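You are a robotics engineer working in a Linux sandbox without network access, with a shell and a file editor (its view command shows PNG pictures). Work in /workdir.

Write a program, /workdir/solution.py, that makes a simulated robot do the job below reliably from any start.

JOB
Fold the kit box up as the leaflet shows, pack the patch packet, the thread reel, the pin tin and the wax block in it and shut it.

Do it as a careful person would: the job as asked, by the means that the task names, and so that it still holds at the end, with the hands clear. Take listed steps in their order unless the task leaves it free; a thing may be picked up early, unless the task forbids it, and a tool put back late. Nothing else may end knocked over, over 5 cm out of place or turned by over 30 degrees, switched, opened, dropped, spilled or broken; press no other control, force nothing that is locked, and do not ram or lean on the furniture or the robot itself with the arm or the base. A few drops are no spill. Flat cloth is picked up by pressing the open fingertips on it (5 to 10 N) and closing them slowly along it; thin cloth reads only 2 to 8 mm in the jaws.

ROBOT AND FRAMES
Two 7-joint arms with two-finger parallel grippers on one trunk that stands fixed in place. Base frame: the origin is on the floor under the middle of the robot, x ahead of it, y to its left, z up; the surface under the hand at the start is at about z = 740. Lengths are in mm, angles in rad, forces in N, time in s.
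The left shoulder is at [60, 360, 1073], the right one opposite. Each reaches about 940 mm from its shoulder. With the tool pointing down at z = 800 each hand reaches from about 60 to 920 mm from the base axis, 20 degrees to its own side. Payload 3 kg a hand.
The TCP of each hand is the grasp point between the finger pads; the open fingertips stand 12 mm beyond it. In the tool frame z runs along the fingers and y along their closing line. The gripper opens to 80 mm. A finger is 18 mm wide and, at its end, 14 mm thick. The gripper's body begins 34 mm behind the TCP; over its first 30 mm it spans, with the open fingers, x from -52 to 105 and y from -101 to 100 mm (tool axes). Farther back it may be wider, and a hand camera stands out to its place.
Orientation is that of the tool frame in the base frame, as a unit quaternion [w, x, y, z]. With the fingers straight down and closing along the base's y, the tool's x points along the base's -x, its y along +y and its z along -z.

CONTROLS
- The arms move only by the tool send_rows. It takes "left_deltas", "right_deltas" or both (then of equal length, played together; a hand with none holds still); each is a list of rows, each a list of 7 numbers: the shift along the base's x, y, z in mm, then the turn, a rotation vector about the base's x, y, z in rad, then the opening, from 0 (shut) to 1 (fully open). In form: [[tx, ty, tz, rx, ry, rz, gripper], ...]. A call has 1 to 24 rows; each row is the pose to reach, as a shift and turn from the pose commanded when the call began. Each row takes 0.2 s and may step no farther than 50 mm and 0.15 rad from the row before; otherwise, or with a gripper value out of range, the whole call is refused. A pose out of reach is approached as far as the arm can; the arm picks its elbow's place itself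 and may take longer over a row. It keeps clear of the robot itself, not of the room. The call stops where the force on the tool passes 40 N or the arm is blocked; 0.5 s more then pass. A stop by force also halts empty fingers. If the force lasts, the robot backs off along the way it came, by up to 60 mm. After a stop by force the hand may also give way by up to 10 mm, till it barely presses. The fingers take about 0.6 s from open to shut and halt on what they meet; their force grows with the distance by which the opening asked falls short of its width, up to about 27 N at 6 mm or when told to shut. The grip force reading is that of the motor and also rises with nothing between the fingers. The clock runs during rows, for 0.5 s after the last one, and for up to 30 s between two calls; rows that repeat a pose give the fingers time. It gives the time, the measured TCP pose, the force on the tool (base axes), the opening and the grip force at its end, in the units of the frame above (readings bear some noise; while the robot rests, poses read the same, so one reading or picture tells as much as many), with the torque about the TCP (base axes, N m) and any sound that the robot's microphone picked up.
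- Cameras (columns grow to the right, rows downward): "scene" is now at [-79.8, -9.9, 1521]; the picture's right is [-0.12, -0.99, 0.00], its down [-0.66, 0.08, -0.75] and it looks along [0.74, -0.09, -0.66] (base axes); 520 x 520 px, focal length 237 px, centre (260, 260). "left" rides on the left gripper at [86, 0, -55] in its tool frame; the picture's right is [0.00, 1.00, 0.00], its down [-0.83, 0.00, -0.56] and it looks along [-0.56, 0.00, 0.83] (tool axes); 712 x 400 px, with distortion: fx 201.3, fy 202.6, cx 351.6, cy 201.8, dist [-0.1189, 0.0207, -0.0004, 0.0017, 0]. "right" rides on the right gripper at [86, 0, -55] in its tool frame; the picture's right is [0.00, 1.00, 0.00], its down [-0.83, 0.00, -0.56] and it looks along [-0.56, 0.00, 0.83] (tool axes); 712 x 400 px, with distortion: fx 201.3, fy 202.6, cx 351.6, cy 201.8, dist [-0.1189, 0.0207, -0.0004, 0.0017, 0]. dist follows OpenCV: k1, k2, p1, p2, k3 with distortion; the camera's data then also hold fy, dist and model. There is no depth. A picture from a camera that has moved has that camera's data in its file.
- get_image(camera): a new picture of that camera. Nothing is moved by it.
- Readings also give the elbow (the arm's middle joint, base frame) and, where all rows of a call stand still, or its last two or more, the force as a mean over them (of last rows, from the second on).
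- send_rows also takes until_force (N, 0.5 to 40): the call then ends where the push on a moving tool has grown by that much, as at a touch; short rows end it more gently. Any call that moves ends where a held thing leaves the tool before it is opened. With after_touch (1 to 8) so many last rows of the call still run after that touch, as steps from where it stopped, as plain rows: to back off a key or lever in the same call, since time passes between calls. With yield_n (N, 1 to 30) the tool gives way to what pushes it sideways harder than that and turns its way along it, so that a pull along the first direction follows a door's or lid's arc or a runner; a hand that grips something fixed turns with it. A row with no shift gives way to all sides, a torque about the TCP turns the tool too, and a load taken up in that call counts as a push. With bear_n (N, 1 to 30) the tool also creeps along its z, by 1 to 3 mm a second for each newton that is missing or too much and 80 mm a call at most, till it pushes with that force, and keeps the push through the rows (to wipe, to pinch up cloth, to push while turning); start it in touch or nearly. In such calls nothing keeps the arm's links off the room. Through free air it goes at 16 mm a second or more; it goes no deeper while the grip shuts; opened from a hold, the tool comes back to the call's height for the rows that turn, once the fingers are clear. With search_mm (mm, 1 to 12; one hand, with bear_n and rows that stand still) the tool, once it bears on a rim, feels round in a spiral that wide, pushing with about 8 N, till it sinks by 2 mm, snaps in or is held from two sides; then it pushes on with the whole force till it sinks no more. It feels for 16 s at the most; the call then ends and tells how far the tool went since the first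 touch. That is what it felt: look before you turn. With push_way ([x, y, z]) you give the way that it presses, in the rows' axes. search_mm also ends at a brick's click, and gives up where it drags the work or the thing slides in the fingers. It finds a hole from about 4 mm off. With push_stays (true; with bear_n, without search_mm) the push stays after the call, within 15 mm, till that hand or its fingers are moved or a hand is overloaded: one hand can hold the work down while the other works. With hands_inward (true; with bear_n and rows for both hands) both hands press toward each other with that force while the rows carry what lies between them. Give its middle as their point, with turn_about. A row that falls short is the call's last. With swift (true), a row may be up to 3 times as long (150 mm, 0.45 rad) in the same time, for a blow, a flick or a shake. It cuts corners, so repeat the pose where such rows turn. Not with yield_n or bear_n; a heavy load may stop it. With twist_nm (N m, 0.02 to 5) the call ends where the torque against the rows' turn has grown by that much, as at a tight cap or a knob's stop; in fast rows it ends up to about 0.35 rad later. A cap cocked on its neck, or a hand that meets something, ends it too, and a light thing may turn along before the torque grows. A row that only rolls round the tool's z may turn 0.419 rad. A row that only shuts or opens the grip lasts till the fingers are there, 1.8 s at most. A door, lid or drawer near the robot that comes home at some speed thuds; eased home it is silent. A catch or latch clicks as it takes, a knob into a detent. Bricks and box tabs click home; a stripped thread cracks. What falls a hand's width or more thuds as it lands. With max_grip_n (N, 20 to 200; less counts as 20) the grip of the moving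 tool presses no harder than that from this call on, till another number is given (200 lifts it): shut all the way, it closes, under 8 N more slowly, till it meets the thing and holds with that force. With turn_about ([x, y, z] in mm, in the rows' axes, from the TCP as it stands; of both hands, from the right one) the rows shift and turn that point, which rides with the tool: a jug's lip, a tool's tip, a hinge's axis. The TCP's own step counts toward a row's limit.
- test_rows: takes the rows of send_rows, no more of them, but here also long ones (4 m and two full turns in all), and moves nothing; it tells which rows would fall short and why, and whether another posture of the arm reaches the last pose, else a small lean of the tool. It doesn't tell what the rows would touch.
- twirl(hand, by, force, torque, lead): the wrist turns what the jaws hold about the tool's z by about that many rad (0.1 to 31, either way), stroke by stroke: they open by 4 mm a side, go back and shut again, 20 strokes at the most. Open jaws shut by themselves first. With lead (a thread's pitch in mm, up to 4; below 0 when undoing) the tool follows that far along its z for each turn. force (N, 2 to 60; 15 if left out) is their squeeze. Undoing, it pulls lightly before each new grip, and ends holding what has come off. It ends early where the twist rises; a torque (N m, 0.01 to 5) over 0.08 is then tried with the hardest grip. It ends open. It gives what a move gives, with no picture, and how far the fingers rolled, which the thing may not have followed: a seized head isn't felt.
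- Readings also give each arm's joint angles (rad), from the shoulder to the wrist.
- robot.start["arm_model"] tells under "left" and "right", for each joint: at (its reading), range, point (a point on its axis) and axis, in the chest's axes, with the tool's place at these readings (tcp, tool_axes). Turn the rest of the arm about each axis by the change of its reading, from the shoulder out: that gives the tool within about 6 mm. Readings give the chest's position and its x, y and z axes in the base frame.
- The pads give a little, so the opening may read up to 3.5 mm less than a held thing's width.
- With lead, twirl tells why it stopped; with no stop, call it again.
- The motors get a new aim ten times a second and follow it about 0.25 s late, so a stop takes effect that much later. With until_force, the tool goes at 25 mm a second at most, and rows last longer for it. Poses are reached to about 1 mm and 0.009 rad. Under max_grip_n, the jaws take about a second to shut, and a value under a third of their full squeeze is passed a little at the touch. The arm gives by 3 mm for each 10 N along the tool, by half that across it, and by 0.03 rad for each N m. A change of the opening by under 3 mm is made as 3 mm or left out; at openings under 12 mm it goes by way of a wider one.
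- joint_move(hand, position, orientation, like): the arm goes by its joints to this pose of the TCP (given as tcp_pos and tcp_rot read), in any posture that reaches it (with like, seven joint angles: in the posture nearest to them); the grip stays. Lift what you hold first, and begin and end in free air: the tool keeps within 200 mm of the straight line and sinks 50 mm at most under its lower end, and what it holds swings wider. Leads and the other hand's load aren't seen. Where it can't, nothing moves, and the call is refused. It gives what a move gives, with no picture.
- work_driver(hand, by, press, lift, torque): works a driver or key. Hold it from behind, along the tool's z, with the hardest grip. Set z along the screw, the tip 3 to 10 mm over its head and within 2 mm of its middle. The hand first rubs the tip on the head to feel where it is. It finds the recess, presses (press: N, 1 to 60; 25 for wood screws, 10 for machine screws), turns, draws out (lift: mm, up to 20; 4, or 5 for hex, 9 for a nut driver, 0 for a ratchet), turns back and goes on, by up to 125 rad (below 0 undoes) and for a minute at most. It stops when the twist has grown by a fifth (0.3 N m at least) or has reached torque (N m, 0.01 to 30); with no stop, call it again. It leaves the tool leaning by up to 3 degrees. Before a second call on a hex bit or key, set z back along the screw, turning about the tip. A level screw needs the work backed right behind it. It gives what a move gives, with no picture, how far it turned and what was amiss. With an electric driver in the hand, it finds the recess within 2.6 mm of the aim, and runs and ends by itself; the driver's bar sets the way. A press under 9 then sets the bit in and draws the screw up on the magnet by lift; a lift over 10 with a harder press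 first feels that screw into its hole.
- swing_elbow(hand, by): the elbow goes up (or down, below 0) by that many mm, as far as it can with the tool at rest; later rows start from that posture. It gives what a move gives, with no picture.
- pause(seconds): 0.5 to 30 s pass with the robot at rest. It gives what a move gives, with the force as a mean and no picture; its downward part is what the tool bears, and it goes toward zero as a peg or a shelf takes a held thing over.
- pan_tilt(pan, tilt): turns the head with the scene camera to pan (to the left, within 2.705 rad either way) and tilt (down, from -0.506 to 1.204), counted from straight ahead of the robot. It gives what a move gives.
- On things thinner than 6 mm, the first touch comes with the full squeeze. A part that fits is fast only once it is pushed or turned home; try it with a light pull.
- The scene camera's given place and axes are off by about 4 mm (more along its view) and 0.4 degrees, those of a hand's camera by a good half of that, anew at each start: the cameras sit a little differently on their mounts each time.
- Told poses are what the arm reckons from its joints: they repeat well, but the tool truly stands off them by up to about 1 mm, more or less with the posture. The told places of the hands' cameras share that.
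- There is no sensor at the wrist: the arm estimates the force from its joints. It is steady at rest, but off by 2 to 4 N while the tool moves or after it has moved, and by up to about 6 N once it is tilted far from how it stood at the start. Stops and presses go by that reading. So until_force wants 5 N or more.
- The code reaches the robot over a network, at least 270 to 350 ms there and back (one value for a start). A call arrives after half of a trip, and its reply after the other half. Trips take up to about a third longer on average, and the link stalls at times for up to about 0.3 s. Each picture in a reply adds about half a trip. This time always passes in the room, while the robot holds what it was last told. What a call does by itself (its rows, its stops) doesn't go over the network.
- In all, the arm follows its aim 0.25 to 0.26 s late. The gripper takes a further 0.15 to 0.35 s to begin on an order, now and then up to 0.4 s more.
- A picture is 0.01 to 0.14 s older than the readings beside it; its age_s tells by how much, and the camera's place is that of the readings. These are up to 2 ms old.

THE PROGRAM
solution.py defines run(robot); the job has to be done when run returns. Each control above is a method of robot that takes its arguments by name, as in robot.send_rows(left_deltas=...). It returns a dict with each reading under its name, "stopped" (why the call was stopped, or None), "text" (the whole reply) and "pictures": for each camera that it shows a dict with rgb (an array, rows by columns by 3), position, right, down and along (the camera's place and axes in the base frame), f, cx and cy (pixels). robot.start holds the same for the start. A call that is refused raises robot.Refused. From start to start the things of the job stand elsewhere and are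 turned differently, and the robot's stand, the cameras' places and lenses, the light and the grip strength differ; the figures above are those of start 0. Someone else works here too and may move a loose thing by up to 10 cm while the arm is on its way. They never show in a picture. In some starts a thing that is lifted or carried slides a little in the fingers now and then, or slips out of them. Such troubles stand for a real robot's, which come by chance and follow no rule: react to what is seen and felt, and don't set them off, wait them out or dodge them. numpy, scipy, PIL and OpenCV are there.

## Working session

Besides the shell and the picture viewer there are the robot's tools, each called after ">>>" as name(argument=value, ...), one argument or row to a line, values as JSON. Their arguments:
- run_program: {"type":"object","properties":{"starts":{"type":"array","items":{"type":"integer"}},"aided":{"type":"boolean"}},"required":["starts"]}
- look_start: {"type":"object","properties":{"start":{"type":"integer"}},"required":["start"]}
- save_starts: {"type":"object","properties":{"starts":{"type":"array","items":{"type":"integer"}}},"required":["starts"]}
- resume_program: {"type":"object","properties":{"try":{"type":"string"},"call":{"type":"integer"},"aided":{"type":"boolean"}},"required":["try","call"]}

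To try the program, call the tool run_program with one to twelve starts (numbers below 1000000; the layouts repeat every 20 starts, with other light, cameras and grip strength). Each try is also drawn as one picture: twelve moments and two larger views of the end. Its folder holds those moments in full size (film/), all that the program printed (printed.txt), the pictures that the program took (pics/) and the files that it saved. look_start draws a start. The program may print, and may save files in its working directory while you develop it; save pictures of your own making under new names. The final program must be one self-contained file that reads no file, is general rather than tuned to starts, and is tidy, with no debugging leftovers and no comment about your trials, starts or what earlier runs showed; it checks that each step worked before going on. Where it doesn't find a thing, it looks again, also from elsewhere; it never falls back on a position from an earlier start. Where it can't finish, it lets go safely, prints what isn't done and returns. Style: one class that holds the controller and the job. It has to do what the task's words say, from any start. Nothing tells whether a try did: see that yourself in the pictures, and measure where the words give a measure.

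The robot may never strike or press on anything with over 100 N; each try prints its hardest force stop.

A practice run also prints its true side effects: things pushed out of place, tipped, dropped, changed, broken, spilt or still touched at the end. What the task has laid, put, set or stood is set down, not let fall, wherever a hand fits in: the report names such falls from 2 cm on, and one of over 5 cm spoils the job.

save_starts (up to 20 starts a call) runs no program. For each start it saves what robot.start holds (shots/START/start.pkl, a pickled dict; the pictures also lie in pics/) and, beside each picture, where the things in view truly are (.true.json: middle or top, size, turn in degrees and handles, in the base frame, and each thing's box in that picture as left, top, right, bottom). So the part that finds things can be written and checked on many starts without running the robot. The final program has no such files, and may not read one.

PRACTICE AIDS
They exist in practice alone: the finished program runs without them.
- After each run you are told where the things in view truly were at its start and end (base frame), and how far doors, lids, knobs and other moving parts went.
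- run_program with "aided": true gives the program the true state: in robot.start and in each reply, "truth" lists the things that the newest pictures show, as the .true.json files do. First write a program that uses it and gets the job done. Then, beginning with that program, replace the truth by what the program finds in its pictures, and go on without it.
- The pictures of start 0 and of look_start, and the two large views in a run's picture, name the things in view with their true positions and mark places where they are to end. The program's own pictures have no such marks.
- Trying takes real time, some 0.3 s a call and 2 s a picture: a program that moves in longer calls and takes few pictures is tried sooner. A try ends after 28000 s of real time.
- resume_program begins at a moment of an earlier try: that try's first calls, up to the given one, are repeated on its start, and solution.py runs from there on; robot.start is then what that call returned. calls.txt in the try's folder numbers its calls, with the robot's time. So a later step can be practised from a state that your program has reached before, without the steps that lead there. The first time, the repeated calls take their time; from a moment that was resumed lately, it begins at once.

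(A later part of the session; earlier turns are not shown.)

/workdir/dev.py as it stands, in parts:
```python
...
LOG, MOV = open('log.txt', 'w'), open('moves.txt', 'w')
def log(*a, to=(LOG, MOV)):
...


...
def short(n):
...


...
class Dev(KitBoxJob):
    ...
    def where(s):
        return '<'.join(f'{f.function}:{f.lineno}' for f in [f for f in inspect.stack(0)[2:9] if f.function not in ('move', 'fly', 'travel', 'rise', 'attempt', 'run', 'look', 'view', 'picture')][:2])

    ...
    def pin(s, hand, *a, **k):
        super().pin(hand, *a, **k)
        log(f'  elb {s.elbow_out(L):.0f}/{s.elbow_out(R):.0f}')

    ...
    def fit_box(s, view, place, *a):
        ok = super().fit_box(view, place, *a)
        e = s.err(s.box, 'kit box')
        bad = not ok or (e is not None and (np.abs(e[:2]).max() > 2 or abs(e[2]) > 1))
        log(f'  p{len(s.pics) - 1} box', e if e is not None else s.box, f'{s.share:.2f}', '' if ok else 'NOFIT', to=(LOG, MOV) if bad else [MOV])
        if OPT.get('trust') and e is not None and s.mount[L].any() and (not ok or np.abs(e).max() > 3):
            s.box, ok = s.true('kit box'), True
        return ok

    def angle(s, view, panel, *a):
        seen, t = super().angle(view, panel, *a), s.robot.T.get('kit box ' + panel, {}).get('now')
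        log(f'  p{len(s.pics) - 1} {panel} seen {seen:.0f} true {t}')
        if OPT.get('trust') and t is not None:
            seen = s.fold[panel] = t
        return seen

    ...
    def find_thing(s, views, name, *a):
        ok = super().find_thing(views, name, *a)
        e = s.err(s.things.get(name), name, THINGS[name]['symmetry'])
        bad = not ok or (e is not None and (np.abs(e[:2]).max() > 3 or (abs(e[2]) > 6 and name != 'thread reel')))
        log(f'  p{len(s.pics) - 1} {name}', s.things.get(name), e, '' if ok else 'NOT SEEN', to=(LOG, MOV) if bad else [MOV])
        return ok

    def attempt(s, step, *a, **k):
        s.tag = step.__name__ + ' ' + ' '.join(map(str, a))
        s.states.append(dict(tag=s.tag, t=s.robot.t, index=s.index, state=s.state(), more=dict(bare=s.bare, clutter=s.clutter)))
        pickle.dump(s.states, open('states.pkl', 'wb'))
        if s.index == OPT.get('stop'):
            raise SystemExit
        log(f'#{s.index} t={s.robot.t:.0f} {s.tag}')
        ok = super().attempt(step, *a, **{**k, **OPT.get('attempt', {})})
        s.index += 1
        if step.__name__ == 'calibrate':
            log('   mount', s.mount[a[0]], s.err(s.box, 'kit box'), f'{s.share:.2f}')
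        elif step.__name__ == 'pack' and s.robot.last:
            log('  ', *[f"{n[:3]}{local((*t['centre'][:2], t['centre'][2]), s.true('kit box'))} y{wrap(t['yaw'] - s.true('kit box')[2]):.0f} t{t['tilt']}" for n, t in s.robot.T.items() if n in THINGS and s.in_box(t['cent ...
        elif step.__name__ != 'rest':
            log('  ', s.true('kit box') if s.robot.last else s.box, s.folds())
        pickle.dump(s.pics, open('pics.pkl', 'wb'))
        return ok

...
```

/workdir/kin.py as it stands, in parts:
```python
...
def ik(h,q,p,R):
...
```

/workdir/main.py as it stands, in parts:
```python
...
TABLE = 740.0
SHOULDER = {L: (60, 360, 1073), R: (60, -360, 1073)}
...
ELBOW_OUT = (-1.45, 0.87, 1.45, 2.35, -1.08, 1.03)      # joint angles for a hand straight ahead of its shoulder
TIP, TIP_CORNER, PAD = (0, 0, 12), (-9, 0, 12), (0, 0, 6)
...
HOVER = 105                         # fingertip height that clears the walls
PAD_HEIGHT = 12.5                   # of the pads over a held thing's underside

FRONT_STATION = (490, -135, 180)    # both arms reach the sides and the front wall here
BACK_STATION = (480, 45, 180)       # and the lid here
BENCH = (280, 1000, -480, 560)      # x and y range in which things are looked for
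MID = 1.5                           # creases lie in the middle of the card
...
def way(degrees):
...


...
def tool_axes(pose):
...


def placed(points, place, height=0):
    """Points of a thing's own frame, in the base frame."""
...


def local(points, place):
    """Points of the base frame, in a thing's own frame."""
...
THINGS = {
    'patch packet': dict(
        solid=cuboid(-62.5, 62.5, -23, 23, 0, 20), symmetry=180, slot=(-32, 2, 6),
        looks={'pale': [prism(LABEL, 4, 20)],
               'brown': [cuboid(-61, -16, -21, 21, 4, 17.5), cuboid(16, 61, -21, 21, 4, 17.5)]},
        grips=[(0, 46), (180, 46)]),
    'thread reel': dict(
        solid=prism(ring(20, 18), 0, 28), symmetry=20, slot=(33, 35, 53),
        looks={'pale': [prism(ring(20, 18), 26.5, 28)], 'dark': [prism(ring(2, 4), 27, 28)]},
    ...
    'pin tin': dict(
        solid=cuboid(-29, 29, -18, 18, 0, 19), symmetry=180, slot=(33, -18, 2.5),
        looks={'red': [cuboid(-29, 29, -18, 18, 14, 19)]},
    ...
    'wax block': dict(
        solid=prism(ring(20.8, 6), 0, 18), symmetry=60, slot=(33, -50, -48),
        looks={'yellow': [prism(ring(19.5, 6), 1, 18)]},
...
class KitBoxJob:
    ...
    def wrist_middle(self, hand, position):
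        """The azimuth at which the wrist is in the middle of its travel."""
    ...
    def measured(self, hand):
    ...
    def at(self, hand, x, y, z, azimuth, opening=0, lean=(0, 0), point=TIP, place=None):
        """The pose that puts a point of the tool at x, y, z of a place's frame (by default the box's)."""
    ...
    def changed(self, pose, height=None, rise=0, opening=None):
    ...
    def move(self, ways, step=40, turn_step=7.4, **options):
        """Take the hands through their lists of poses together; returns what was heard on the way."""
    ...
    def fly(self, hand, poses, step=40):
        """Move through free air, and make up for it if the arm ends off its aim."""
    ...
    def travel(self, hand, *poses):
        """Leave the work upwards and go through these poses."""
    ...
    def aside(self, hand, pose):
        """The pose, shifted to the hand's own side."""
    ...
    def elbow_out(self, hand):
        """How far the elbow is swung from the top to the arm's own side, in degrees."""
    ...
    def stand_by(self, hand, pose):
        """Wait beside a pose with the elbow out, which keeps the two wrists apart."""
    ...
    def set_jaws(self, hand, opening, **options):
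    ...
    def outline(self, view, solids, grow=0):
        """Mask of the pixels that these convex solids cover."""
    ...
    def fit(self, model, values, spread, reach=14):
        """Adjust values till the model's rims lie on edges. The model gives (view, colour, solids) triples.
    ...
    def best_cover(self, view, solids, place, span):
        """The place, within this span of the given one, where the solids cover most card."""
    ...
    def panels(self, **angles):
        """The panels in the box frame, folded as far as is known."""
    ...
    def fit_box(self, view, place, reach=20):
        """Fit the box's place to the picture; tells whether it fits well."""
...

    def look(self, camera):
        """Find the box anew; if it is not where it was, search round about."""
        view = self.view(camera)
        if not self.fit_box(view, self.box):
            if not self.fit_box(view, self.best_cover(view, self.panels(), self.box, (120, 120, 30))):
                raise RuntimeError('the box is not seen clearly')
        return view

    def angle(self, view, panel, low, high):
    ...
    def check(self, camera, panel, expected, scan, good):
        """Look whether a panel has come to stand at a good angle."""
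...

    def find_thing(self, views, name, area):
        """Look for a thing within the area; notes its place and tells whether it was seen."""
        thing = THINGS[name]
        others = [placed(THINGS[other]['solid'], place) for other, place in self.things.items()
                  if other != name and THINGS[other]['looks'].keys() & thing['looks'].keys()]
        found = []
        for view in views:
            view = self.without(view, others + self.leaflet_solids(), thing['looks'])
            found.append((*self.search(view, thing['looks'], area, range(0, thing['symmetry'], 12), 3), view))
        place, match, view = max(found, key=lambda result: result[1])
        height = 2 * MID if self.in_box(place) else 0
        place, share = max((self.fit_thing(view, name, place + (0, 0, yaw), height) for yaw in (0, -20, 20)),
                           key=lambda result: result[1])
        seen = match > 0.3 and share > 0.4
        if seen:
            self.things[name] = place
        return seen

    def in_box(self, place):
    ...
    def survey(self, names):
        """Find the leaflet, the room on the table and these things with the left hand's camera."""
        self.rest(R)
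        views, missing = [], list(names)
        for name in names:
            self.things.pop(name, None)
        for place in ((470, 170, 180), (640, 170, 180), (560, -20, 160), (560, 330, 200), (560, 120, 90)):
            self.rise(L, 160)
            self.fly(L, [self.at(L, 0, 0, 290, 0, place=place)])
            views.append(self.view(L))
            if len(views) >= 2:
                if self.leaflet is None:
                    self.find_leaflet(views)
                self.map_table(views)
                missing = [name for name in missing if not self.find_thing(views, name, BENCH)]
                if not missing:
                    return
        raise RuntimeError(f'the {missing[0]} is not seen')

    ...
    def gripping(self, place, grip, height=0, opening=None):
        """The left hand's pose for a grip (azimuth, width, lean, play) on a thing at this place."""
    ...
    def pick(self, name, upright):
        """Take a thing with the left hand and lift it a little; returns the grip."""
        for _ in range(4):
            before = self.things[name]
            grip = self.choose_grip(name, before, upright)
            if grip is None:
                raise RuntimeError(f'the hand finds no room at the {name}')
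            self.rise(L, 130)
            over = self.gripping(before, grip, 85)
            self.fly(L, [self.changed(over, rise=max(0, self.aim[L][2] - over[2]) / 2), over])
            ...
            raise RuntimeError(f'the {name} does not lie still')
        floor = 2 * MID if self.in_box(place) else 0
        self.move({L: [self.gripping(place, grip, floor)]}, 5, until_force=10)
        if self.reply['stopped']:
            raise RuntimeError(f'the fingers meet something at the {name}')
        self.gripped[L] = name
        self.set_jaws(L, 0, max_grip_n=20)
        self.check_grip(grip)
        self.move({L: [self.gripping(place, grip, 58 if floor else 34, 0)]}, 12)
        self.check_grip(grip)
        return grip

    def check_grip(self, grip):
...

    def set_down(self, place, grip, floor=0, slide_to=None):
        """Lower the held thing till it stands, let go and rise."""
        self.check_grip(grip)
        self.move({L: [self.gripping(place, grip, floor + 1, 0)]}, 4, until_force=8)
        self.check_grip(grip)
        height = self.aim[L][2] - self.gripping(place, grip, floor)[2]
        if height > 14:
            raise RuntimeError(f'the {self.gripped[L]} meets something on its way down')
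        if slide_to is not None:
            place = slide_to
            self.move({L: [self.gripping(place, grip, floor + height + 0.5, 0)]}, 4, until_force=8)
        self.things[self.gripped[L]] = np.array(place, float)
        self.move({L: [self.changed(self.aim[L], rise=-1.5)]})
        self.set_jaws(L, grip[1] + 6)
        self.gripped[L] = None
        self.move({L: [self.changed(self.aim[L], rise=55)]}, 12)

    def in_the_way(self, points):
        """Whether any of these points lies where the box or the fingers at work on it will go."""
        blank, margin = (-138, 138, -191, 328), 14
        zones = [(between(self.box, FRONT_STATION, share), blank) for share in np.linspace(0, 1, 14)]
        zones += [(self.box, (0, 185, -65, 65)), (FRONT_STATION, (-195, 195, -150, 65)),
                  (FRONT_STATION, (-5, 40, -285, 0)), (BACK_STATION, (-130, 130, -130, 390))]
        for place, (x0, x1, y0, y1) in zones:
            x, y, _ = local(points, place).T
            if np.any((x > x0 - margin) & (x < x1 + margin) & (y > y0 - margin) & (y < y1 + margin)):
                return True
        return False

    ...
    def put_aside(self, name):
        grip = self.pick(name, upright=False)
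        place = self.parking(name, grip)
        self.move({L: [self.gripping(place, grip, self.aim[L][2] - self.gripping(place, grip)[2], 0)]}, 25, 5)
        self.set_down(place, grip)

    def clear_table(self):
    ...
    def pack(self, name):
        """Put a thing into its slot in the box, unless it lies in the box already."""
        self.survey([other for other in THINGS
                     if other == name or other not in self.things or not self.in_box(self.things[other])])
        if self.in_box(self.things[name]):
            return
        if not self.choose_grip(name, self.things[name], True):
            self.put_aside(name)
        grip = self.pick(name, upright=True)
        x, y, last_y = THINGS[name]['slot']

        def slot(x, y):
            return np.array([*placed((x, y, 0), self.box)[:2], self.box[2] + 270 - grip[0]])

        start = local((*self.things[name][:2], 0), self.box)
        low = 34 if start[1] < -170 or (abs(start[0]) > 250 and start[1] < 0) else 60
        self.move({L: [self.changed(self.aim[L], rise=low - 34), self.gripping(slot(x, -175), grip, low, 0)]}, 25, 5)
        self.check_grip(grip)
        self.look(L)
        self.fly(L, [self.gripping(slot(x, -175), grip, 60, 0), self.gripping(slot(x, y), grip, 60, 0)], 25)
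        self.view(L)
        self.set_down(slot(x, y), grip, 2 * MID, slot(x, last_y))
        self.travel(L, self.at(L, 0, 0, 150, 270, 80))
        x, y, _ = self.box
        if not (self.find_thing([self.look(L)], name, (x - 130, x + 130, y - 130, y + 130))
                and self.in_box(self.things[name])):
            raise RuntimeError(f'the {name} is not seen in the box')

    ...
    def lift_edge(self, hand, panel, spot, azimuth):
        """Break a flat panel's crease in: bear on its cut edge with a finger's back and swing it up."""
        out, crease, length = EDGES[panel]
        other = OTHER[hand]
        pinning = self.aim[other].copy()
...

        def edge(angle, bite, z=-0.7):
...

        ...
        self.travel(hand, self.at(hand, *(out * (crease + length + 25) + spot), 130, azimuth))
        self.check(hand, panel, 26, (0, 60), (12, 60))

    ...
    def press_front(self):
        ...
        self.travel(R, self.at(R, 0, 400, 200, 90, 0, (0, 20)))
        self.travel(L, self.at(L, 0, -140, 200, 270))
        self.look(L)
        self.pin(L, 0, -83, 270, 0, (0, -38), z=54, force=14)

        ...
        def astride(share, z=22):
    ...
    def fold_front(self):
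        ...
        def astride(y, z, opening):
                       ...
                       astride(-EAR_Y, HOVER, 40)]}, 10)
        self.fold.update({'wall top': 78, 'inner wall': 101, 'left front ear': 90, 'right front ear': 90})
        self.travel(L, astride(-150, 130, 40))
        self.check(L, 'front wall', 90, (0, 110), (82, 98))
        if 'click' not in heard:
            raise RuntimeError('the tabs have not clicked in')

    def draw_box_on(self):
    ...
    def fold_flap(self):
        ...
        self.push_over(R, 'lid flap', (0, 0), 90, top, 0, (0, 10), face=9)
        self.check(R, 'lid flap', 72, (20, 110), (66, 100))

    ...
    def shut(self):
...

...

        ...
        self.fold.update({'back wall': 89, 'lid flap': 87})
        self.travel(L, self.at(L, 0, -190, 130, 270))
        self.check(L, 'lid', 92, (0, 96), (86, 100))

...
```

```bash
cd /workdir && python3 - <<'E'
s=open('main.py').read()
def rep(a,b,n=1):
    global s
    assert s.count(a)==n,(a,s.count(a))
    s=s.replace(a,b)
rep("""PAD_HEIGHT = 12.5                   # of the pads over a held thing's underside
""","""PAD_HEIGHT = 12.5                   # of the pads over a held thing's underside
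CARRY, OVER_WALL = 34, 70           # heights of a held thing's underside
LIFTED = 17                         # a finger gets under a panel that stands at this angle
""")
s=s.replace("] < 12:","] < LIFTED:")
rep("(0, 60), (12, 60))","(0, 60), (LIFTED, 60))")
rep("seen = match > 0.3 and share > 0.4","seen = match > 0.36 and share > 0.4")
rep("slot=(33, 35, 53)","slot=(33, 35, 56)")
rep("slot=(33, -18, 2.5)","slot=(33, -18, 6)")
rep("slot=(33, -50, -48)","slot=(33, -47, -45)")
rep("""    def find_thing(self, views, name, area):""","""    def seat(self, view, name, grip):
        \"\"\"How far towards the camera a thing seems to sit in the upright left hand's jaws.\"\"\"
        pose = self.measured(L)
        pad = pose[:3] + tool_axes(pose) @ PAD

        def model(values):
            place = (*(pad[:2] + values[0] * way(pose[3])), pose[3] - grip[0])
            return [(view, colour, [placed(solid, place, pad[2] - TABLE - PAD_HEIGHT + values[1]) for solid in solids])
                    for colour, solids in THINGS[name]['looks'].items()]

        return self.fit(model, (0, 0), (12, 5), 24)[0][0]

    def find_thing(self, views, name, area):""")
rep("""            views.append(self.view(L))
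            if len(views) >= 2:""","""            views.append(self.view(L) if views or not self.fold['back wall'] else self.look(L))
            if len(views) >= 2:""")
rep('''"""Take a thing with the left hand and lift it a little; returns the grip."""''','''"""Take a thing with the left hand and lift it a little; returns the grip and the seat in it."""''')
rep("""        self.move({L: [self.gripping(place, grip, 58 if floor else 34, 0)]}, 12)
        self.check_grip(grip)
        return grip
""","""        seat = self.seat(self.view(L), name, grip) if upright else None
        self.move({L: [self.gripping(place, grip, OVER_WALL if floor else CARRY, 0)]}, 12)
        self.check_grip(grip)
        return grip, seat
""")
a=s.index("    def set_down(self"); b=s.index("    def in_the_way")
s=s[:a]+'''    def lower(self, place, grip, floor=0):
        """Lower the held thing till it stands; returns how far above the floor that is."""
        self.check_grip(grip)
        self.move({L: [self.gripping(place, grip, floor + 1, 0)]}, 4, until_force=8)
        self.check_grip(grip)
        return self.aim[L][2] - self.gripping(place, grip, floor)[2]

    def release(self, place, grip):
        self.things[self.gripped[L]] = np.array(place, float)
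        self.move({L: [self.changed(self.aim[L], rise=-1.5)]})
        self.set_jaws(L, grip[1] + 6)
        self.gripped[L] = None
        self.move({L: [self.changed(self.aim[L], rise=55)]}, 12)

'''+s[b:]
rep("""        grip = self.pick(name, upright=False)
""","""        grip, _ = self.pick(name, upright=False)
""")
rep("""        self.set_down(place, grip)
""","""        self.lower(place, grip)
        self.release(place, grip)
""")
a=s.index("        grip = self.pick(name, upright=True)"); b=s.index("        self.travel(L, self.at(L, 0, 0, 150, 270, 80))")
s=s[:a]+'''        grip, seat = self.pick(name, upright=True)
        x, y, last_y = THINGS[name]['slot']

        def slot(y):
            return np.array([*placed((x, y, 0), self.box)[:2], self.box[2] + 270 - grip[0]])

        def over(y, height):
            return self.gripping(slot(y), grip, height, 0)

        start = local((*self.things[name][:2], 0), self.box)
        low = CARRY if start[1] < -170 or (abs(start[0]) > 250 and start[1] < 0) else OVER_WALL
        self.move({L: [self.changed(self.aim[L], rise=low - CARRY), over(-175, low)]}, 25, 5)
        self.fly(L, [over(-175, OVER_WALL), over(min(y, 0), OVER_WALL)], 25)
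        self.check_grip(grip)
        view = self.view(L)
        slid = self.seat(view, name, grip) - seat
        held = placed(THINGS[name]['solid'], slot(min(y, 0) - slid), OVER_WALL)
        self.find_box_in({**view, 'seen': view['seen'] & (1 - self.outline(view, [held], grow=12))})
        y += slid
        self.fly(L, [over(y, OVER_WALL)], 25)
        for _ in range(3):
            height = self.lower(slot(y), grip, 2 * MID)
            if height < 12:
                break
            # It stands on a wall or on its neighbour.
            y += -5 * np.sign(y - slid) if height > 35 else -3
            self.move({L: [self.changed(self.aim[L], rise=6), over(y, 2 * MID + height + 6)]}, 4)
        self.move({L: [over(last_y + slid, 2 * MID + height + 0.5)]}, 4, until_force=8)
        self.release(slot(last_y), grip)
'''+s[b:]
rep('''    def look(self, camera):
        """Find the box anew; if it is not where it was, search round about."""
        view = self.view(camera)
        if not self.fit_box(view, self.box):
            if not self.fit_box(view, self.best_cover(view, self.panels(), self.box, (120, 120, 30))):
                raise RuntimeError('the box is not seen clearly')
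        return view
''','''    def find_box_in(self, view):
        """Find the box anew; if it is not where it was, search round about."""
        if not self.fit_box(view, self.box):
            if not self.fit_box(view, self.best_cover(view, self.panels(), self.box, (120, 120, 30))):
                raise RuntimeError('the box is not seen clearly')
        return view

    def look(self, camera):
        return self.find_box_in(self.view(camera))
''')
rep("""        self.check(R, 'lid flap', 72, (20, 110), (66, 100))""","""        self.stand_by(L, self.aim[L])
        self.travel(R, self.at(R, 40, 250, 130, 180, 80))
        self.check(R, 'lid flap', 72, (20, 110), (60, 100))""")
rep("""        self.travel(L, self.at(L, 0, -190, 130, 270))
        self.check(L, 'lid', 92, (0, 96), (86, 100))""","""        self.travel(L, self.at(L, -20, -30, 150, 180, 80), self.at(L, -20, -30, 100, 180, 80))
        self.check(L, 'lid', 92, (0, 96), (86, 100))""")
rep("""        self.fold.update({'wall top': 78, 'inner wall': 101, 'left front ear': 90, 'right front ear': 90})
        self.travel(L, astride(-150, 130, 40))
        self.check(L, 'front wall', 90, (0, 110), (82, 98))
        if 'click' not in heard:
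            raise RuntimeError('the tabs have not clicked in')
""","""        self.travel(L, astride(-60, 150, 80))
        if 'click' not in heard:
            raise RuntimeError('the tabs have not clicked in')
        self.fold.update({'wall top': 82, 'inner wall': 97, 'left front ear': 90, 'right front ear': 90})
        self.check(L, 'front wall', 90, (0, 110), (82, 98))
""")
rep("""        self.travel(L, self.at(L, 0, -140, 200, 270))
        self.look(L)""","""        self.travel(L, self.at(L, 0, -40, 200, 270, 80))
        self.look(L)""")
open('main.py','w').write(s)
s=open('dev.py').read()
rep("""    def attempt(s, step""","""    def seat(s, view, name, grip):
        r, t, m = super().seat(view, name, grip), s.robot.T.get(name), s.measured(L)
        log(f'  p{len(s.pics) - 1} seat {r:.1f} {s.share:.2f}', '' if t is None else (np.array(t['centre']) - m[:3]) @ tool_axes(m), '' if t is None else t['tilt'])
        return r

    def attempt(s, step""")
rep("'look', 'view', 'picture')","'look', 'view', 'picture', 'set_jaws')")
rep("""        log(f'  elb {s.elbow_out(L):.0f}/{s.elbow_out(R):.0f}')""","""        log(f'  elb {s.elbow_out(L):.0f}/{s.elbow_out(R):.0f}', to=[MOV])""")
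rep("""log(f'  p{len(s.pics) - 1} {panel} seen {seen:.0f} true {t}')""","""log(f'  p{len(s.pics) - 1} {short(panel)} {seen:.0f}/{t}')""")
rep("(np.abs(e[:2]).max() > 2 or abs(e[2]) > 1))","(np.abs(e[:2]).max() > 3 or abs(e[2]) > 1.5))")
rep("""(abs(e[2]) > 6 and name != 'thread reel')""","""(abs(e[2]) > 6 and name[0] == 'p')""")
open('dev.py','w').write(s)
E
cat fake.py | head -90
```

```text
"""offline dry run of main.py: reach and clearances"""
import sys,numpy as np,pickle,kin,inspect
from scipy.spatial.transform import Rotation as Rot
from main import *
from col import truth
np.set_printoptions(precision=0,suppress=True,linewidth=200)
W=pickle.load(open('world.pkl','rb'))
class Fake:
    class Refused(Exception): pass
    def __init__(s,start):
        d=pickle.load(open(f'shots/{start}/start.pkl','rb')); s.q={h:np.array(d[h+'_joint angles']) for h in(L,R)}; s.g={L:80,R:80}
        s.f={L:0,R:0}; s.p={h:d[h+'_tcp_pos'] for h in s.q}; s.r={h:d[h+'_tcp_rot'] for h in s.q}; s.t=0; s.calls=0; s.start=s.reply()
    def reply(s):
        r={'stopped':None,'heard':'click, click'}
        for h in s.q: r.update({h+'_tcp_pos':s.p[h],h+'_tcp_rot':s.r[h],h+'_width':s.g[h],h+'_contact_force':[0,0,s.f[h]]})
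        return r
    def pause(s,seconds): s.t+=seconds; return s.reply()
class J(KitBoxJob):
    def setup(s,start):
        s.T=truth(start); s.W=W[start]; s.rep={}; s.tp=lambda n:np.array([*s.T[n]['centre'][:2],s.T[n]['yaw']]); s.tag=''
    def send(s,rows,options):
        rb=s.robot; n=len(next(iter(rows.values()))); rb.t+=.2*n+.9; rb.calls+=1
        fr=[f for f in inspect.stack(0)[1:8] if f.function not in('move','fly','travel','rise','attempt','run','<module>','one')]
        key=(s.tag,' '.join(f'{f.function}:{f.lineno}' for f in fr[:2])); w=s.rep.setdefault(key,[99,99,0,9,9,99,99])
        pts=s.obstacles(s.gripped[L] or s.target) if s.box is not None else None
        for i in range(n):
            for h in rows:
                v=rows[h][i]; rb.q[h],e,m=kin.ik(h,rb.q[h],v[:3],tool_axes(v)); rb.g[h]=v[6]
                w[2]=max(w[2],e); w[3]=min(w[3],m); w[4]=min(w[4],rb.q[h][5])
                if s.gripped[h] and v[6]<1: rb.g[h]={'front wall':9}.get(s.gripped[h],s.grip[1] if s.gripped[h] in THINGS else 2.7)
            if i%2==0 or i==n-1:
                a=kin.spheres(L,rb.q[L],rb.g[L]); b=kin.spheres(R,rb.q[R],rb.g[R])
                w[0]=min(w[0],kin.gap(np.vstack(a[:2]),np.vstack(b[:2]))); w[1]=min(w[1],kin.gap(a[2],np.vstack(b)),kin.gap(b[2],np.vstack(a)))
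                al=np.vstack([a[0],a[2],b[0],b[2]]); P=local(al[:,:3],s.W['leaflet']); 
                d=np.maximum.reduce([-P[:,0]*cos(27)+P[:,2]*sin(27),np.abs(P[:,1])-212,P[:,2]-265,P[:,0]-193])-al[:,3]; w[5]=min(w[5],d.min())
                if s.things:
                    tp=np.vstack([edge_points(placed(THINGS[t]['solid'],p)) for t,p in s.things.items() if t not in (s.gripped[L],s.target)]+[s.clutter])
                    for h in rows: w[6]=min(w[6],s.clearance(np.r_[rows[h][i][:6],rb.g[h]],tp))
        for h in rows:
            v=rows[h][-1]; x=Rot.from_matrix(tool_axes(v)).as_quat(); rb.p[h]=v[:3].copy(); rb.r[h]=[x[3],*x[:3]]; rb.f[h]=0
            if s.pins[h]: rb.f[h]=20
        s.reply=rb.reply(); s.aim.update({h:p[-1].copy() for h,p in rows.items()})
    target=None; grip=(0,0)
    def choose_grip(s,*a,**k):
        g=super().choose_grip(*a,**k)
        if g and len(a)==3: s.grip=g; s.target=a[0]
        return g
    def view(s,c): s.robot.t+=.6; s.robot.calls+=1
    def look(s,c): s.view(c)
    def check(s,c,panel,expected,scan,good): s.view(c); s.fold[panel]=expected
    def find_box(s):
        for h in(L,R): s.rest(h)
        s.box=s.tp('kit box')
    def fit(s,model,values,*a): return np.array(values),1
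    def find_leaflet(s,v): s.leaflet=s.W['leaflet']
    def map_table(s,v): s.bare=s.W['bare']; s.clutter=s.W['clutter']
    now=None
    def set_down(s,place,grip,floor=0,slide_to=None):
        n=s.gripped[L]; super().set_down(place,grip,floor,slide_to); s.now[n]=s.things[n].copy()
        if not floor: s.note+=f' {n} {s.tp(n)}->{s.now[n]} grip{grip}'
    def find_thing(s,v,name,area):
        if s.now is None: s.now={n:s.tp(n) for n in THINGS}
        s.things[name]=s.now[name].copy(); return True
    def fit_thing(s,v,name,place,height=0): return place,1
    def attempt(s,step,*a,tries=3):
        s.tag=step.__name__+' '+' '.join(map(str,a)); s.target=None; return super().attempt(step,*a,tries=1)
def one(start):
    rb=Fake(start); j=J(rb); j.setup(start); j.note=''; j.run(); o=[f'== {start} t={rb.t:.0f} calls={rb.calls} {j.note}']
    for (tag,where),w in j.rep.items():
        b=[f'{n} {v:.2g}' for n,v,bad in zip(('hands','arms','ikerr','lim','q6','leaf','things'),w,(w[0]<12,w[1]<-3,w[2]>1,w[3]<.08,w[4]<.05,w[5]<10,w[6]<4)) if bad]
        if b: o.append(f'   {tag} [{where}] '+', '.join(b))
    return '\n'.join(o)
if __name__=='__main__':
    import multiprocessing as mp
    S=[int(a) for a in sys.argv[1:]] or range(20)
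    for o in mp.Pool(4).imap(one,S): print(o)
```

```bash
cd /workdir && grep -n "^def " kin.py; python3 - <<'E'
s=open('fake.py').read()
a=s.index("    def set_down"); b=s.index("    def find_thing")
s=s[:a]+'''    def release(s,place,grip):
        n=s.gripped[L]; super().release(place,grip); s.now[n]=s.things[n].copy()
        if not s.in_box(place): s.note+=f' {n} {s.tp(n)}->{s.now[n]} grip{grip}'
    def seat(s,*a): return 0
    def find_box_in(s,v): pass
    def outline(s,*a,**k): return 0
    def stand_by(s,hand,pose):
        pose,side=s.aside(hand,pose),np.sign(SHOULDER[hand][1]); s.travel(hand,pose)
        x,y,_=pose[:3]-SHOULDER[hand]; like=np.array([*ELBOW_OUT,side*np.radians(pose[3]-s.wrist_middle(hand,pose))]); like[0]-=side*np.arctan2(y,x)
        for _ in range(5): like=kin.ik(hand,like,pose[:3],tool_axes(pose))[0]
        s.robot.q[hand]=like
    def elbow_out(s,h): return 50
'''+s[b:]
s=s.replace("def view(s,c): s.robot.t+=.6; s.robot.calls+=1","def view(s,c): s.robot.t+=.6; s.robot.calls+=1; return {'seen':1}")
open('fake.py','w').write(s)
E
time python3 fake.py 10 3 | cut -c1-170
```

```text
4:def rvm(v):
9:def fk(h,q):
16:def ik(h,q,p,R):
26:def line(a,b,r,d=14):
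29:def A(*a): return np.array(a,float)
30:def _hand():
37:def spheres(h,q,g):
45:def gap(a,b):
49:def mir(P): return [(-x,y) for x,y in P]
50:def rect(a,b,c,d): return [(a,c),(b,c),(b,d),(a,d)]
61:def panels(ang):
69:def draw(ang,hands,title='',sc=1.15):
85:def caps(h,q):
88:def guard(ql,qr,name=False):
93:def swivel(h,q):
97:def ik_at(h,q,p,R,phi):
The box is packed and shut.
The box is packed and shut.
== 10 t=1124 calls=541  thread reel [442. 164. -60.]->[440. 220. -60.] grip(160, 40, 0, 9) wax block [595. 202. -26.]->[560. 220. -26.] grip(90, 36, 0, 9)
   turn_box  [lift_edge:964 turn_box:1078] hands 11
   fold_side left [lift_edge:959 fold_side:1099] arms -3.8
   fold_side left [lift_edge:964 fold_side:1099] hands 11, arms -20
   fold_side left [lift_edge:966 fold_side:1099] arms -17
   fold_ear left -1 [swing_ear:1028 fold_ear:1112] lim 0.052
   fold_ear left -1 [swing_ear:1029 fold_ear:1112] lim 0.036
   fold_ear left -1 [swing_ear:1030 fold_ear:1112] lim 0.036
   fold_front  [fold_front:1156 worker:125] hands 9.1
   fold_front  [fold_front:1157 worker:125] hands 11
   fold_front  [fold_front:1164 worker:125] hands 9.9
   draw_box_on  [rest:333 draw_box_on:1174] hands 9.5
   fold_ear right 1 [swing_ear:1029 fold_ear:1112] lim 0.054
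   fold_ear right 1 [swing_ear:1030 fold_ear:1112] lim 0.055
   fold_wing left [lift_edge:964 fold_wing:1187] arms -11
   fold_wing left [lift_edge:966 fold_wing:1187] arms -7.5
   shut  [stand_lid:1068 shut:1241] q6 0.033
   shut  [shut:1242 worker:125] q6 -0.012
== 3 t=1153 calls=556  thread reel [441.  36.   9.]->[440. 220.   9.] grip(80, 40, 0, 9) wax block [ 631.  133. -120.]->[ 640.  200. -120.] grip(270, 36, 0, 9) pin tin [8
   turn_box  [lift_edge:964 turn_box:1078] hands 11
   fold_side left [lift_edge:964 fold_side:1099] hands 11
   fold_front  [fold_front:1156 worker:125] hands 9.1
   fold_front  [fold_front:1157 worker:125] hands 11
   fold_front  [fold_front:1164 worker:125] hands 9.9
   draw_box_on  [rest:333 draw_box_on:1174] hands 9.5
   shut  [stand_lid:1068 shut:1241] q6 0.033
   shut  [shut:1242 worker:125] q6 -0.012
real	0m12.347s
user	0m23.231s
sys	0m0.104s
```

```bash
cd /workdir && python3 mk.py trust tries=2
```

```text
(no output)
```

>>> run_program(
  starts=[3,2,16,7],
  aided=true,
)

```text
start 3: the program ran to its end; ended at 1395 s after 660 calls; force stops 0; side effects: none; picture: runs/044_start3/film.png
truly, at the start (base frame, mm): kit box middle [643.0, -188.0, 741.0], turned 155.0 degrees; patch packet middle [726.0, 141.0, 750.0], turned -122.0 degrees; kit box inside top [643.0, -190.0, 743.0], turned 155.0 degrees; thread reel middle [441.0, 36.0, 754.0], turned 9.0 degrees; pin tin middle [842.0, 64.0, 749.0], turned 102.0 degrees; wax block middle [631.0, 133.0, 749.0], turned -120.0 degrees; kit box back wall middle [599.0, -286.0, 741.0], turned to -0.0 degrees (shut 90.0, open 0.0); kit box right back ear middle [497.0, -239.0, 741.0], turned to 0.0 degrees (shut 90.0, open 0.0); kit box lid middle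 [556.0, -378.0, 741.0], turned to 0.0 degrees (shut 90.0, open 0.0); kit box right lid wing middle [463.0, -339.0, 741.0], turned to 0.0 degrees (shut 90.0, open 0.0); kit box right side middle [541.0, -142.0, 741.0], turned to 0.0 degrees (shut 90.0, open 0.0); kit box left back ear middle [701.0, -332.0, 741.0], turned to 0.0 degrees (shut 90.0, open 0.0); kit box left lid wing middle [648.0, -424.0, 741.0], turned to 0.0 degrees (shut 90.0, open 0.0); kit box left side middle [745.0, -235.0, 741.0], turned to 0.0 degrees (shut 90.0, open 0.0); kit box lid flap middle [516.0, -467.0, 741.0], turned to 0.0 degrees (shut 90.0, open 0.0); kit box front wall middle [688.0, -90.0, 741.0], turned to -0.0 degrees (shut 90.0, open 0.0)
truly, at the end (base frame, mm): kit box inside top [429.0, 48.0, 743.0], turned -158.0 degrees; folded teal t-shirt middle [494.0, 486.0, 791.0], turned -90.0 degrees; folded teal t-shirt middle [496.0, 492.0, 771.0], turned -89.0 degrees; folded teal t-shirt middle [484.0, 486.0, 750.0], turned -91.0 degrees; cone dish middle [578.0, -658.0, 745.0], turned -90.0 degrees; kit box wall top middle [399.0, 123.0, 793.0], turned to 78.1 degrees (shut 90.0, open 0.0); kit box front wall middle [398.0, 126.0, 767.0], turned to 89.6 degrees (shut 90.0, open 0.0); kit box inner wall middle [401.0, 119.0, 769.0], turned to 101.0 degrees (shut 90.0, open 0.0); kit box lid flap middle [402.0, 115.0, 769.0], turned to 86.6 degrees (shut 90.0, open 0.0); felt pad middle [668.0, -658.0, 746.0], turned -90.0 degrees; cone dish middle [558.0, -743.0, 745.0], turned -90.0 degrees; kit box left side middle [509.0, 82.0, 767.0], turned to 89.6 degrees (shut 90.0, open 0.0); kit box left lid wing middle [506.0, 77.0, 772.0], turned to 90.1 degrees (shut 90.0,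 open 0.0); kit box lid middle [431.0, 43.0, 791.0], turned to 93.2 degrees (shut 90.0, open 0.0); felt pad middle [653.0, -738.0, 746.0], turned -90.0 degrees
truly, parts that move: kit box back wall turns from 90 (shut) to 0 (open) degrees: -0 at the start, -0.3 to 90.5 on the way, 87.6 at the end; kit box right back ear turns from 90 (shut) to 0 (open) degrees: 0 at the start, -68.8 to 172 on the way, 89.4 at the end; kit box lid turns from 90 (shut) to 0 (open) degrees: 0 at the start, -0.9 to 93.3 on the way, 93.2 at the end; kit box right lid wing turns from 90 (shut) to 0 (open) degrees: 0 at the start, 0 to 172 on the way, 101 at the end; kit box right side turns from 90 (shut) to 0 (open) degrees: 0 at the start, 0 to 157.8 on the way, 89.6 at the end; kit box left back ear turns from 90 (shut) to 0 (open) degrees: 0 at the start, -64.5 to 172 on the way, 89.8 at the end; kit box left lid wing turns from 90 (shut) to 0 (open) degrees: 0 at the start, 0 to 172 on the way, 90.1 at the end; kit box left side turns from 90 (shut) to 0 (open) degrees: 0 at the start, 0 to 156.5 on the way, 89.6 at the end

start 2: the program ran to its end; ended at 50 s after 24 calls; force stops 0; side effects: none; picture: runs/044_start2/film.png
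truly, at the start (base frame, mm): kit box middle [539.0, -228.0, 741.0], turned 69.0 degrees; patch packet middle [884.0, 69.0, 750.0], turned -38.0 degrees; kit box inside top [537.0, -227.0, 743.0], turned 69.0 degrees; thread reel middle [736.0, 159.0, 754.0], turned -106.0 degrees; pin tin middle [732.0, -21.0, 749.0], turned 77.0 degrees; wax block middle [655.0, 180.0, 749.0], turned 19.0 degrees; kit box front wall middle [639.0, -267.0, 741.0], turned to -0.0 degrees (shut 90.0, open 0.0); kit box wall top middle [666.0, -278.0, 741.0], turned to -0.0 degrees (shut 90.0, open 0.0); kit box inner wall middle [692.0, -288.0, 741.0], turned to -0.0 degrees (shut 90.0, open 0.0); kit box left front ear middle [598.0, -372.0, 741.0], turned to -0.0 degrees (shut 90.0, open 0.0); kit box right front ear middle [680.0, -163.0, 741.0], turned to -0.0 degrees (shut 90.0, open 0.0); kit box left side middle [498.0, -332.0, 741.0], turned to 0.0 degrees (shut 90.0, open 0.0); kit box right side middle [580.0, -124.0, 741.0], turned to -0.0 degrees (shut 90.0, open 0.0); kit box back wall middle [439.0, -189.0, 741.0], turned to -0.0 degrees (shut 90.0, open 0.0); kit box left back ear middle [399.0, -293.0, 741.0], turned to 0.0 degrees (shut 90.0, open 0.0); folded teal t-shirt middle [544.0, 436.0, 791.0], turned -90.0 degrees
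truly, at the end (base frame, mm): kit box middle [539.0, -228.0, 741.0], turned 69.0 degrees; patch packet middle [884.0, 69.0, 750.0], turned -38.0 degrees; kit box inside top [537.0, -227.0, 743.0], turned 69.0 degrees; thread reel middle [736.0, 159.0, 754.0], turned -106.0 degrees; pin tin middle [732.0, -21.0, 749.0], turned 77.0 degrees; wax block middle [655.0, 180.0, 749.0], turned 19.0 degrees; folded teal t-shirt middle [544.0, 436.0, 791.0], turned -90.0 degrees; folded teal t-shirt middle [546.0, 442.0, 771.0], turned -89.0 degrees; folded teal t-shirt middle [534.0, 436.0, 750.0], turned -91.0 degrees; kit box left side middle [498.0, -332.0, 741.0], turned to 0.0 degrees (shut 90.0, open 0.0); kit box left back ear middle [399.0, -293.0, 741.0], turned to 0.0 degrees (shut 90.0, open 0.0); kit box left front ear middle [598.0, -372.0, 741.0], turned to -0.0 degrees (shut 90.0, open 0.0); kit box left lid wing middle [304.0, -245.0, 741.0], turned to 0.0 degrees (shut 90.0, open 0.0); kit box back wall middle [439.0, -189.0, 741.0], turned to -0.0 degrees (shut 90.0, open 0.0); kit box front wall middle [639.0, -267.0, 741.0], turned to -0.0 degrees (shut 90.0, open 0.0); kit box wall top middle [666.0, -278.0, 741.0], turned to -0.0 degrees (shut 90.0, open 0.0)
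truly, parts that move: kit box front wall turns from 90 (shut) to 0 (open) degrees: -0 at the start, -0 to -0 on the way, -0 at the end; kit box wall top turns from 90 (shut) to 0 (open) degrees: -0 at the start, -0 to -0 on the way, -0 at the end; kit box inner wall turns from 90 (shut) to 0 (open) degrees: -0 at the start, -0 to -0 on the way, -0 at the end; kit box left front ear turns from 90 (shut) to 0 (open) degrees: -0 at the start, -0 to -0 on the way, -0 at the end; kit box right front ear turns from 90 (shut) to 0 (open) degrees: -0 at the start, -0 to -0 on the way, -0 at the end; kit box left side turns from 90 (shut) to 0 (open) degrees: 0 at the start, 0 to 0 on the way, 0 at the end; kit box right side turns from 90 (shut) to 0 (open) degrees: -0 at the start, -0 to -0 on the way, -0 at the end; kit box back wall turns from 90 (shut) to 0 (open) degrees: -0 at the start, -0 to -0 on the way, -0 at the end

start 16: the program ran to its end; ended at 185 s after 89 calls; force stops 2, the hardest at 40 N; side effects: none; picture: runs/044_start16/film.png
truly, at the start (base frame, mm): kit box middle [520.0, -172.0, 741.0], turned -146.0 degrees; patch packet middle [400.0, 95.0, 750.0], turned 79.0 degrees; kit box inside top [521.0, -174.0, 743.0], turned -146.0 degrees; thread reel middle [778.0, 104.0, 754.0], turned 102.0 degrees; pin tin middle [535.0, 119.0, 749.0], turned -164.0 degrees; wax block middle [520.0, 212.0, 749.0], turned -26.0 degrees; kit box back wall middle [581.0, -261.0, 741.0], turned to -0.0 degrees (shut 90.0, open 0.0); kit box left back ear middle [673.0, -197.0, 741.0], turned to 0.0 degrees (shut 90.0, open 0.0); kit box right back ear middle [488.0, -324.0, 741.0], turned to 0.0 degrees (shut 90.0, open 0.0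); kit box lid middle [638.0, -345.0, 741.0], turned to 0.0 degrees (shut 90.0, open 0.0); kit box left side middle [612.0, -109.0, 741.0], turned to 0.0 degrees (shut 90.0, open 0.0); kit box right side middle [427.0, -236.0, 741.0], turned to 0.0 degrees (shut 90.0, open 0.0); kit box left lid wing middle [724.0, -290.0, 741.0], turned to 0.0 degrees (shut 90.0, open 0.0); kit box right lid wing middle [556.0, -405.0, 741.0], turned to 0.0 degrees (shut 90.0, open 0.0); kit box front wall middle [459.0, -84.0, 741.0], turned to -0.0 degrees (shut 90.0, open 0.0); folded teal t-shirt middle [444.0, 436.0, 791.0], turned -90.0 degrees
truly, at the end (base frame, mm): kit box middle [521.0, -174.0, 742.0], turned -146.0 degrees; patch packet middle [660.0, 141.0, 750.0], turned 80.0 degrees; kit box inside top [522.0, -175.0, 743.0], turned -146.0 degrees; thread reel middle [778.0, 104.0, 754.0], turned 102.0 degrees; pin tin middle [421.0, 220.0, 749.0], turned -164.0 degrees; wax block middle [520.0, 212.0, 749.0], turned -26.0 degrees; folded teal t-shirt middle [444.0, 436.0, 791.0], turned -90.0 degrees; folded teal t-shirt middle [446.0, 442.0, 771.0], turned -89.0 degrees; folded teal t-shirt middle [434.0, 436.0, 750.0], turned -91.0 degrees; kit box right lid wing middle [557.0, -406.0, 742.0], turned to 0.0 degrees (shut 90.0, open 0.0); kit box right back ear middle [489.0, -325.0, 742.0], turned to 0.0 degrees (shut 90.0, open 0.0); kit box right side middle [428.0, -237.0, 742.0], turned to 0.0 degrees (shut 90.0, open 0.0); kit box lid middle [639.0, -346.0, 741.0], turned to 0.0 degrees (shut 90.0, open 0.0); kit box back wall middle [581.0, -262.0, 741.0], turned to -0.0 degrees (shut 90.0, open 0.0); kit box lid flap middle [694.0, -427.0, 741.0], turned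 to 0.0 degrees (shut 90.0, open 0.0); cone dish middle [528.0, -708.0, 745.0], turned -90.0 degrees
truly, parts that move: kit box back wall turns from 90 (shut) to 0 (open) degrees: -0 at the start, -0 to -0 on the way, -0 at the end; kit box left back ear turns from 90 (shut) to 0 (open) degrees: 0 at the start, 0 to 0 on the way, 0 at the end; kit box right back ear turns from 90 (shut) to 0 (open) degrees: 0 at the start, 0 to 0 on the way, 0 at the end; kit box lid turns from 90 (shut) to 0 (open) degrees: 0 at the start, 0 to 0 on the way, 0 at the end; kit box left side turns from 90 (shut) to 0 (open) degrees: 0 at the start, 0 to 0 on the way, 0 at the end; kit box right side turns from 90 (shut) to 0 (open) degrees: 0 at the start, 0 to 0 on the way, 0 at the end; kit box left lid wing turns from 90 (shut) to 0 (open) degrees: 0 at the start, 0 to 0 on the way, 0 at the end; kit box right lid wing turns from 90 (shut) to 0 (open) degrees: 0 at the start, 0 to 0 on the way, 0 at the end

start 7: the program ran to its end; ended at 331 s after 175 calls; force stops 0; side effects: none; picture: runs/044_start7/film.png
truly, at the start (base frame, mm): kit box middle [437.0, -201.0, 741.0], turned -179.0 degrees; patch packet middle [705.0, 141.0, 750.0], turned 144.0 degrees; kit box inside top [437.0, -203.0, 743.0], turned -179.0 degrees; thread reel middle [605.0, 13.0, 754.0], turned -72.0 degrees; pin tin middle [690.0, 5.0, 749.0], turned -85.0 degrees; wax block middle [612.0, 253.0, 749.0], turned -32.0 degrees; folded teal t-shirt middle [444.0, 436.0, 791.0], turned -90.0 degrees; folded teal t-shirt middle [446.0, 442.0, 771.0], turned -89.0 degrees; folded teal t-shirt middle [434.0, 436.0, 750.0], turned -91.0 degrees; kit box left side middle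 [549.0, -198.0, 741.0], turned to 0.0 degrees (shut 90.0, open 0.0); kit box left front ear middle [546.0, -91.0, 741.0], turned to -0.0 degrees (shut 90.0, open 0.0); kit box front wall middle [434.0, -94.0, 741.0], turned to -0.0 degrees (shut 90.0, open 0.0); kit box wall top middle [434.0, -65.0, 741.0], turned to -0.0 degrees (shut 90.0, open 0.0); kit box inner wall middle [433.0, -36.0, 741.0], turned to -0.0 degrees (shut 90.0, open 0.0); kit box left back ear middle [551.0, -305.0, 741.0], turned to 0.0 degrees (shut 90.0, open 0.0); kit box back wall middle [439.0, -308.0, 741.0], turned to -0.0 degrees (shut 90.0, open 0.0)
truly, at the end (base frame, mm): kit box middle [437.0, -201.0, 741.0], turned -179.0 degrees; patch packet middle [705.0, 141.0, 750.0], turned 144.0 degrees; kit box inside top [437.0, -203.0, 743.0], turned -179.0 degrees; thread reel middle [521.0, 220.0, 754.0], turned -73.0 degrees; pin tin middle [720.0, 0.0, 749.0], turned -85.0 degrees; wax block middle [612.0, 253.0, 749.0], turned -32.0 degrees; folded teal t-shirt middle [444.0, 436.0, 791.0], turned -90.0 degrees; folded teal t-shirt middle [446.0, 442.0, 771.0], turned -89.0 degrees; folded teal t-shirt middle [434.0, 436.0, 750.0], turned -91.0 degrees; kit box lid middle [442.0, -410.0, 741.0], turned to 0.0 degrees (shut 90.0, open 0.0); kit box lid flap middle [444.0, -507.0, 741.0], turned to 0.0 degrees (shut 90.0, open 0.0); kit box left lid wing middle [544.0, -411.0, 741.0], turned to 0.0 degrees (shut 90.0, open 0.0); kit box right lid wing middle [340.0, -416.0, 741.0], turned to 0.0 degrees (shut 90.0, open 0.0); kit box back wall middle [439.0, -308.0, 741.0], turned to -0.0 degrees (shut 90.0, open 0.0); kit box left back ear middle [551.0, -305.0, 741.0], turned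 to 0.0 degrees (shut 90.0, open 0.0); kit box right back ear middle [328.0, -310.0, 741.0], turned to 0.0 degrees (shut 90.0, open 0.0)
truly, parts that move: kit box left side turns from 90 (shut) to 0 (open) degrees: 0 at the start, 0 to 0 on the way, 0 at the end; kit box left front ear turns from 90 (shut) to 0 (open) degrees: -0 at the start, -0 to -0 on the way, -0 at the end; kit box front wall turns from 90 (shut) to 0 (open) degrees: -0 at the start, -0 to -0 on the way, -0 at the end; kit box wall top turns from 90 (shut) to 0 (open) degrees: -0 at the start, -0 to -0 on the way, -0 at the end; kit box inner wall turns from 90 (shut) to 0 (open) degrees: -0 at the start, -0 to -0 on the way, -0 at the end; kit box left back ear turns from 90 (shut) to 0 (open) degrees: 0 at the start, 0 to 0 on the way, 0 at the end; kit box back wall turns from 90 (shut) to 0 (open) degrees: -0 at the start, -0 to -0 on the way, -0 at the end; kit box lid turns from 90 (shut) to 0 (open) degrees: 0 at the start, 0 to 0 on the way, 0 at the end
```

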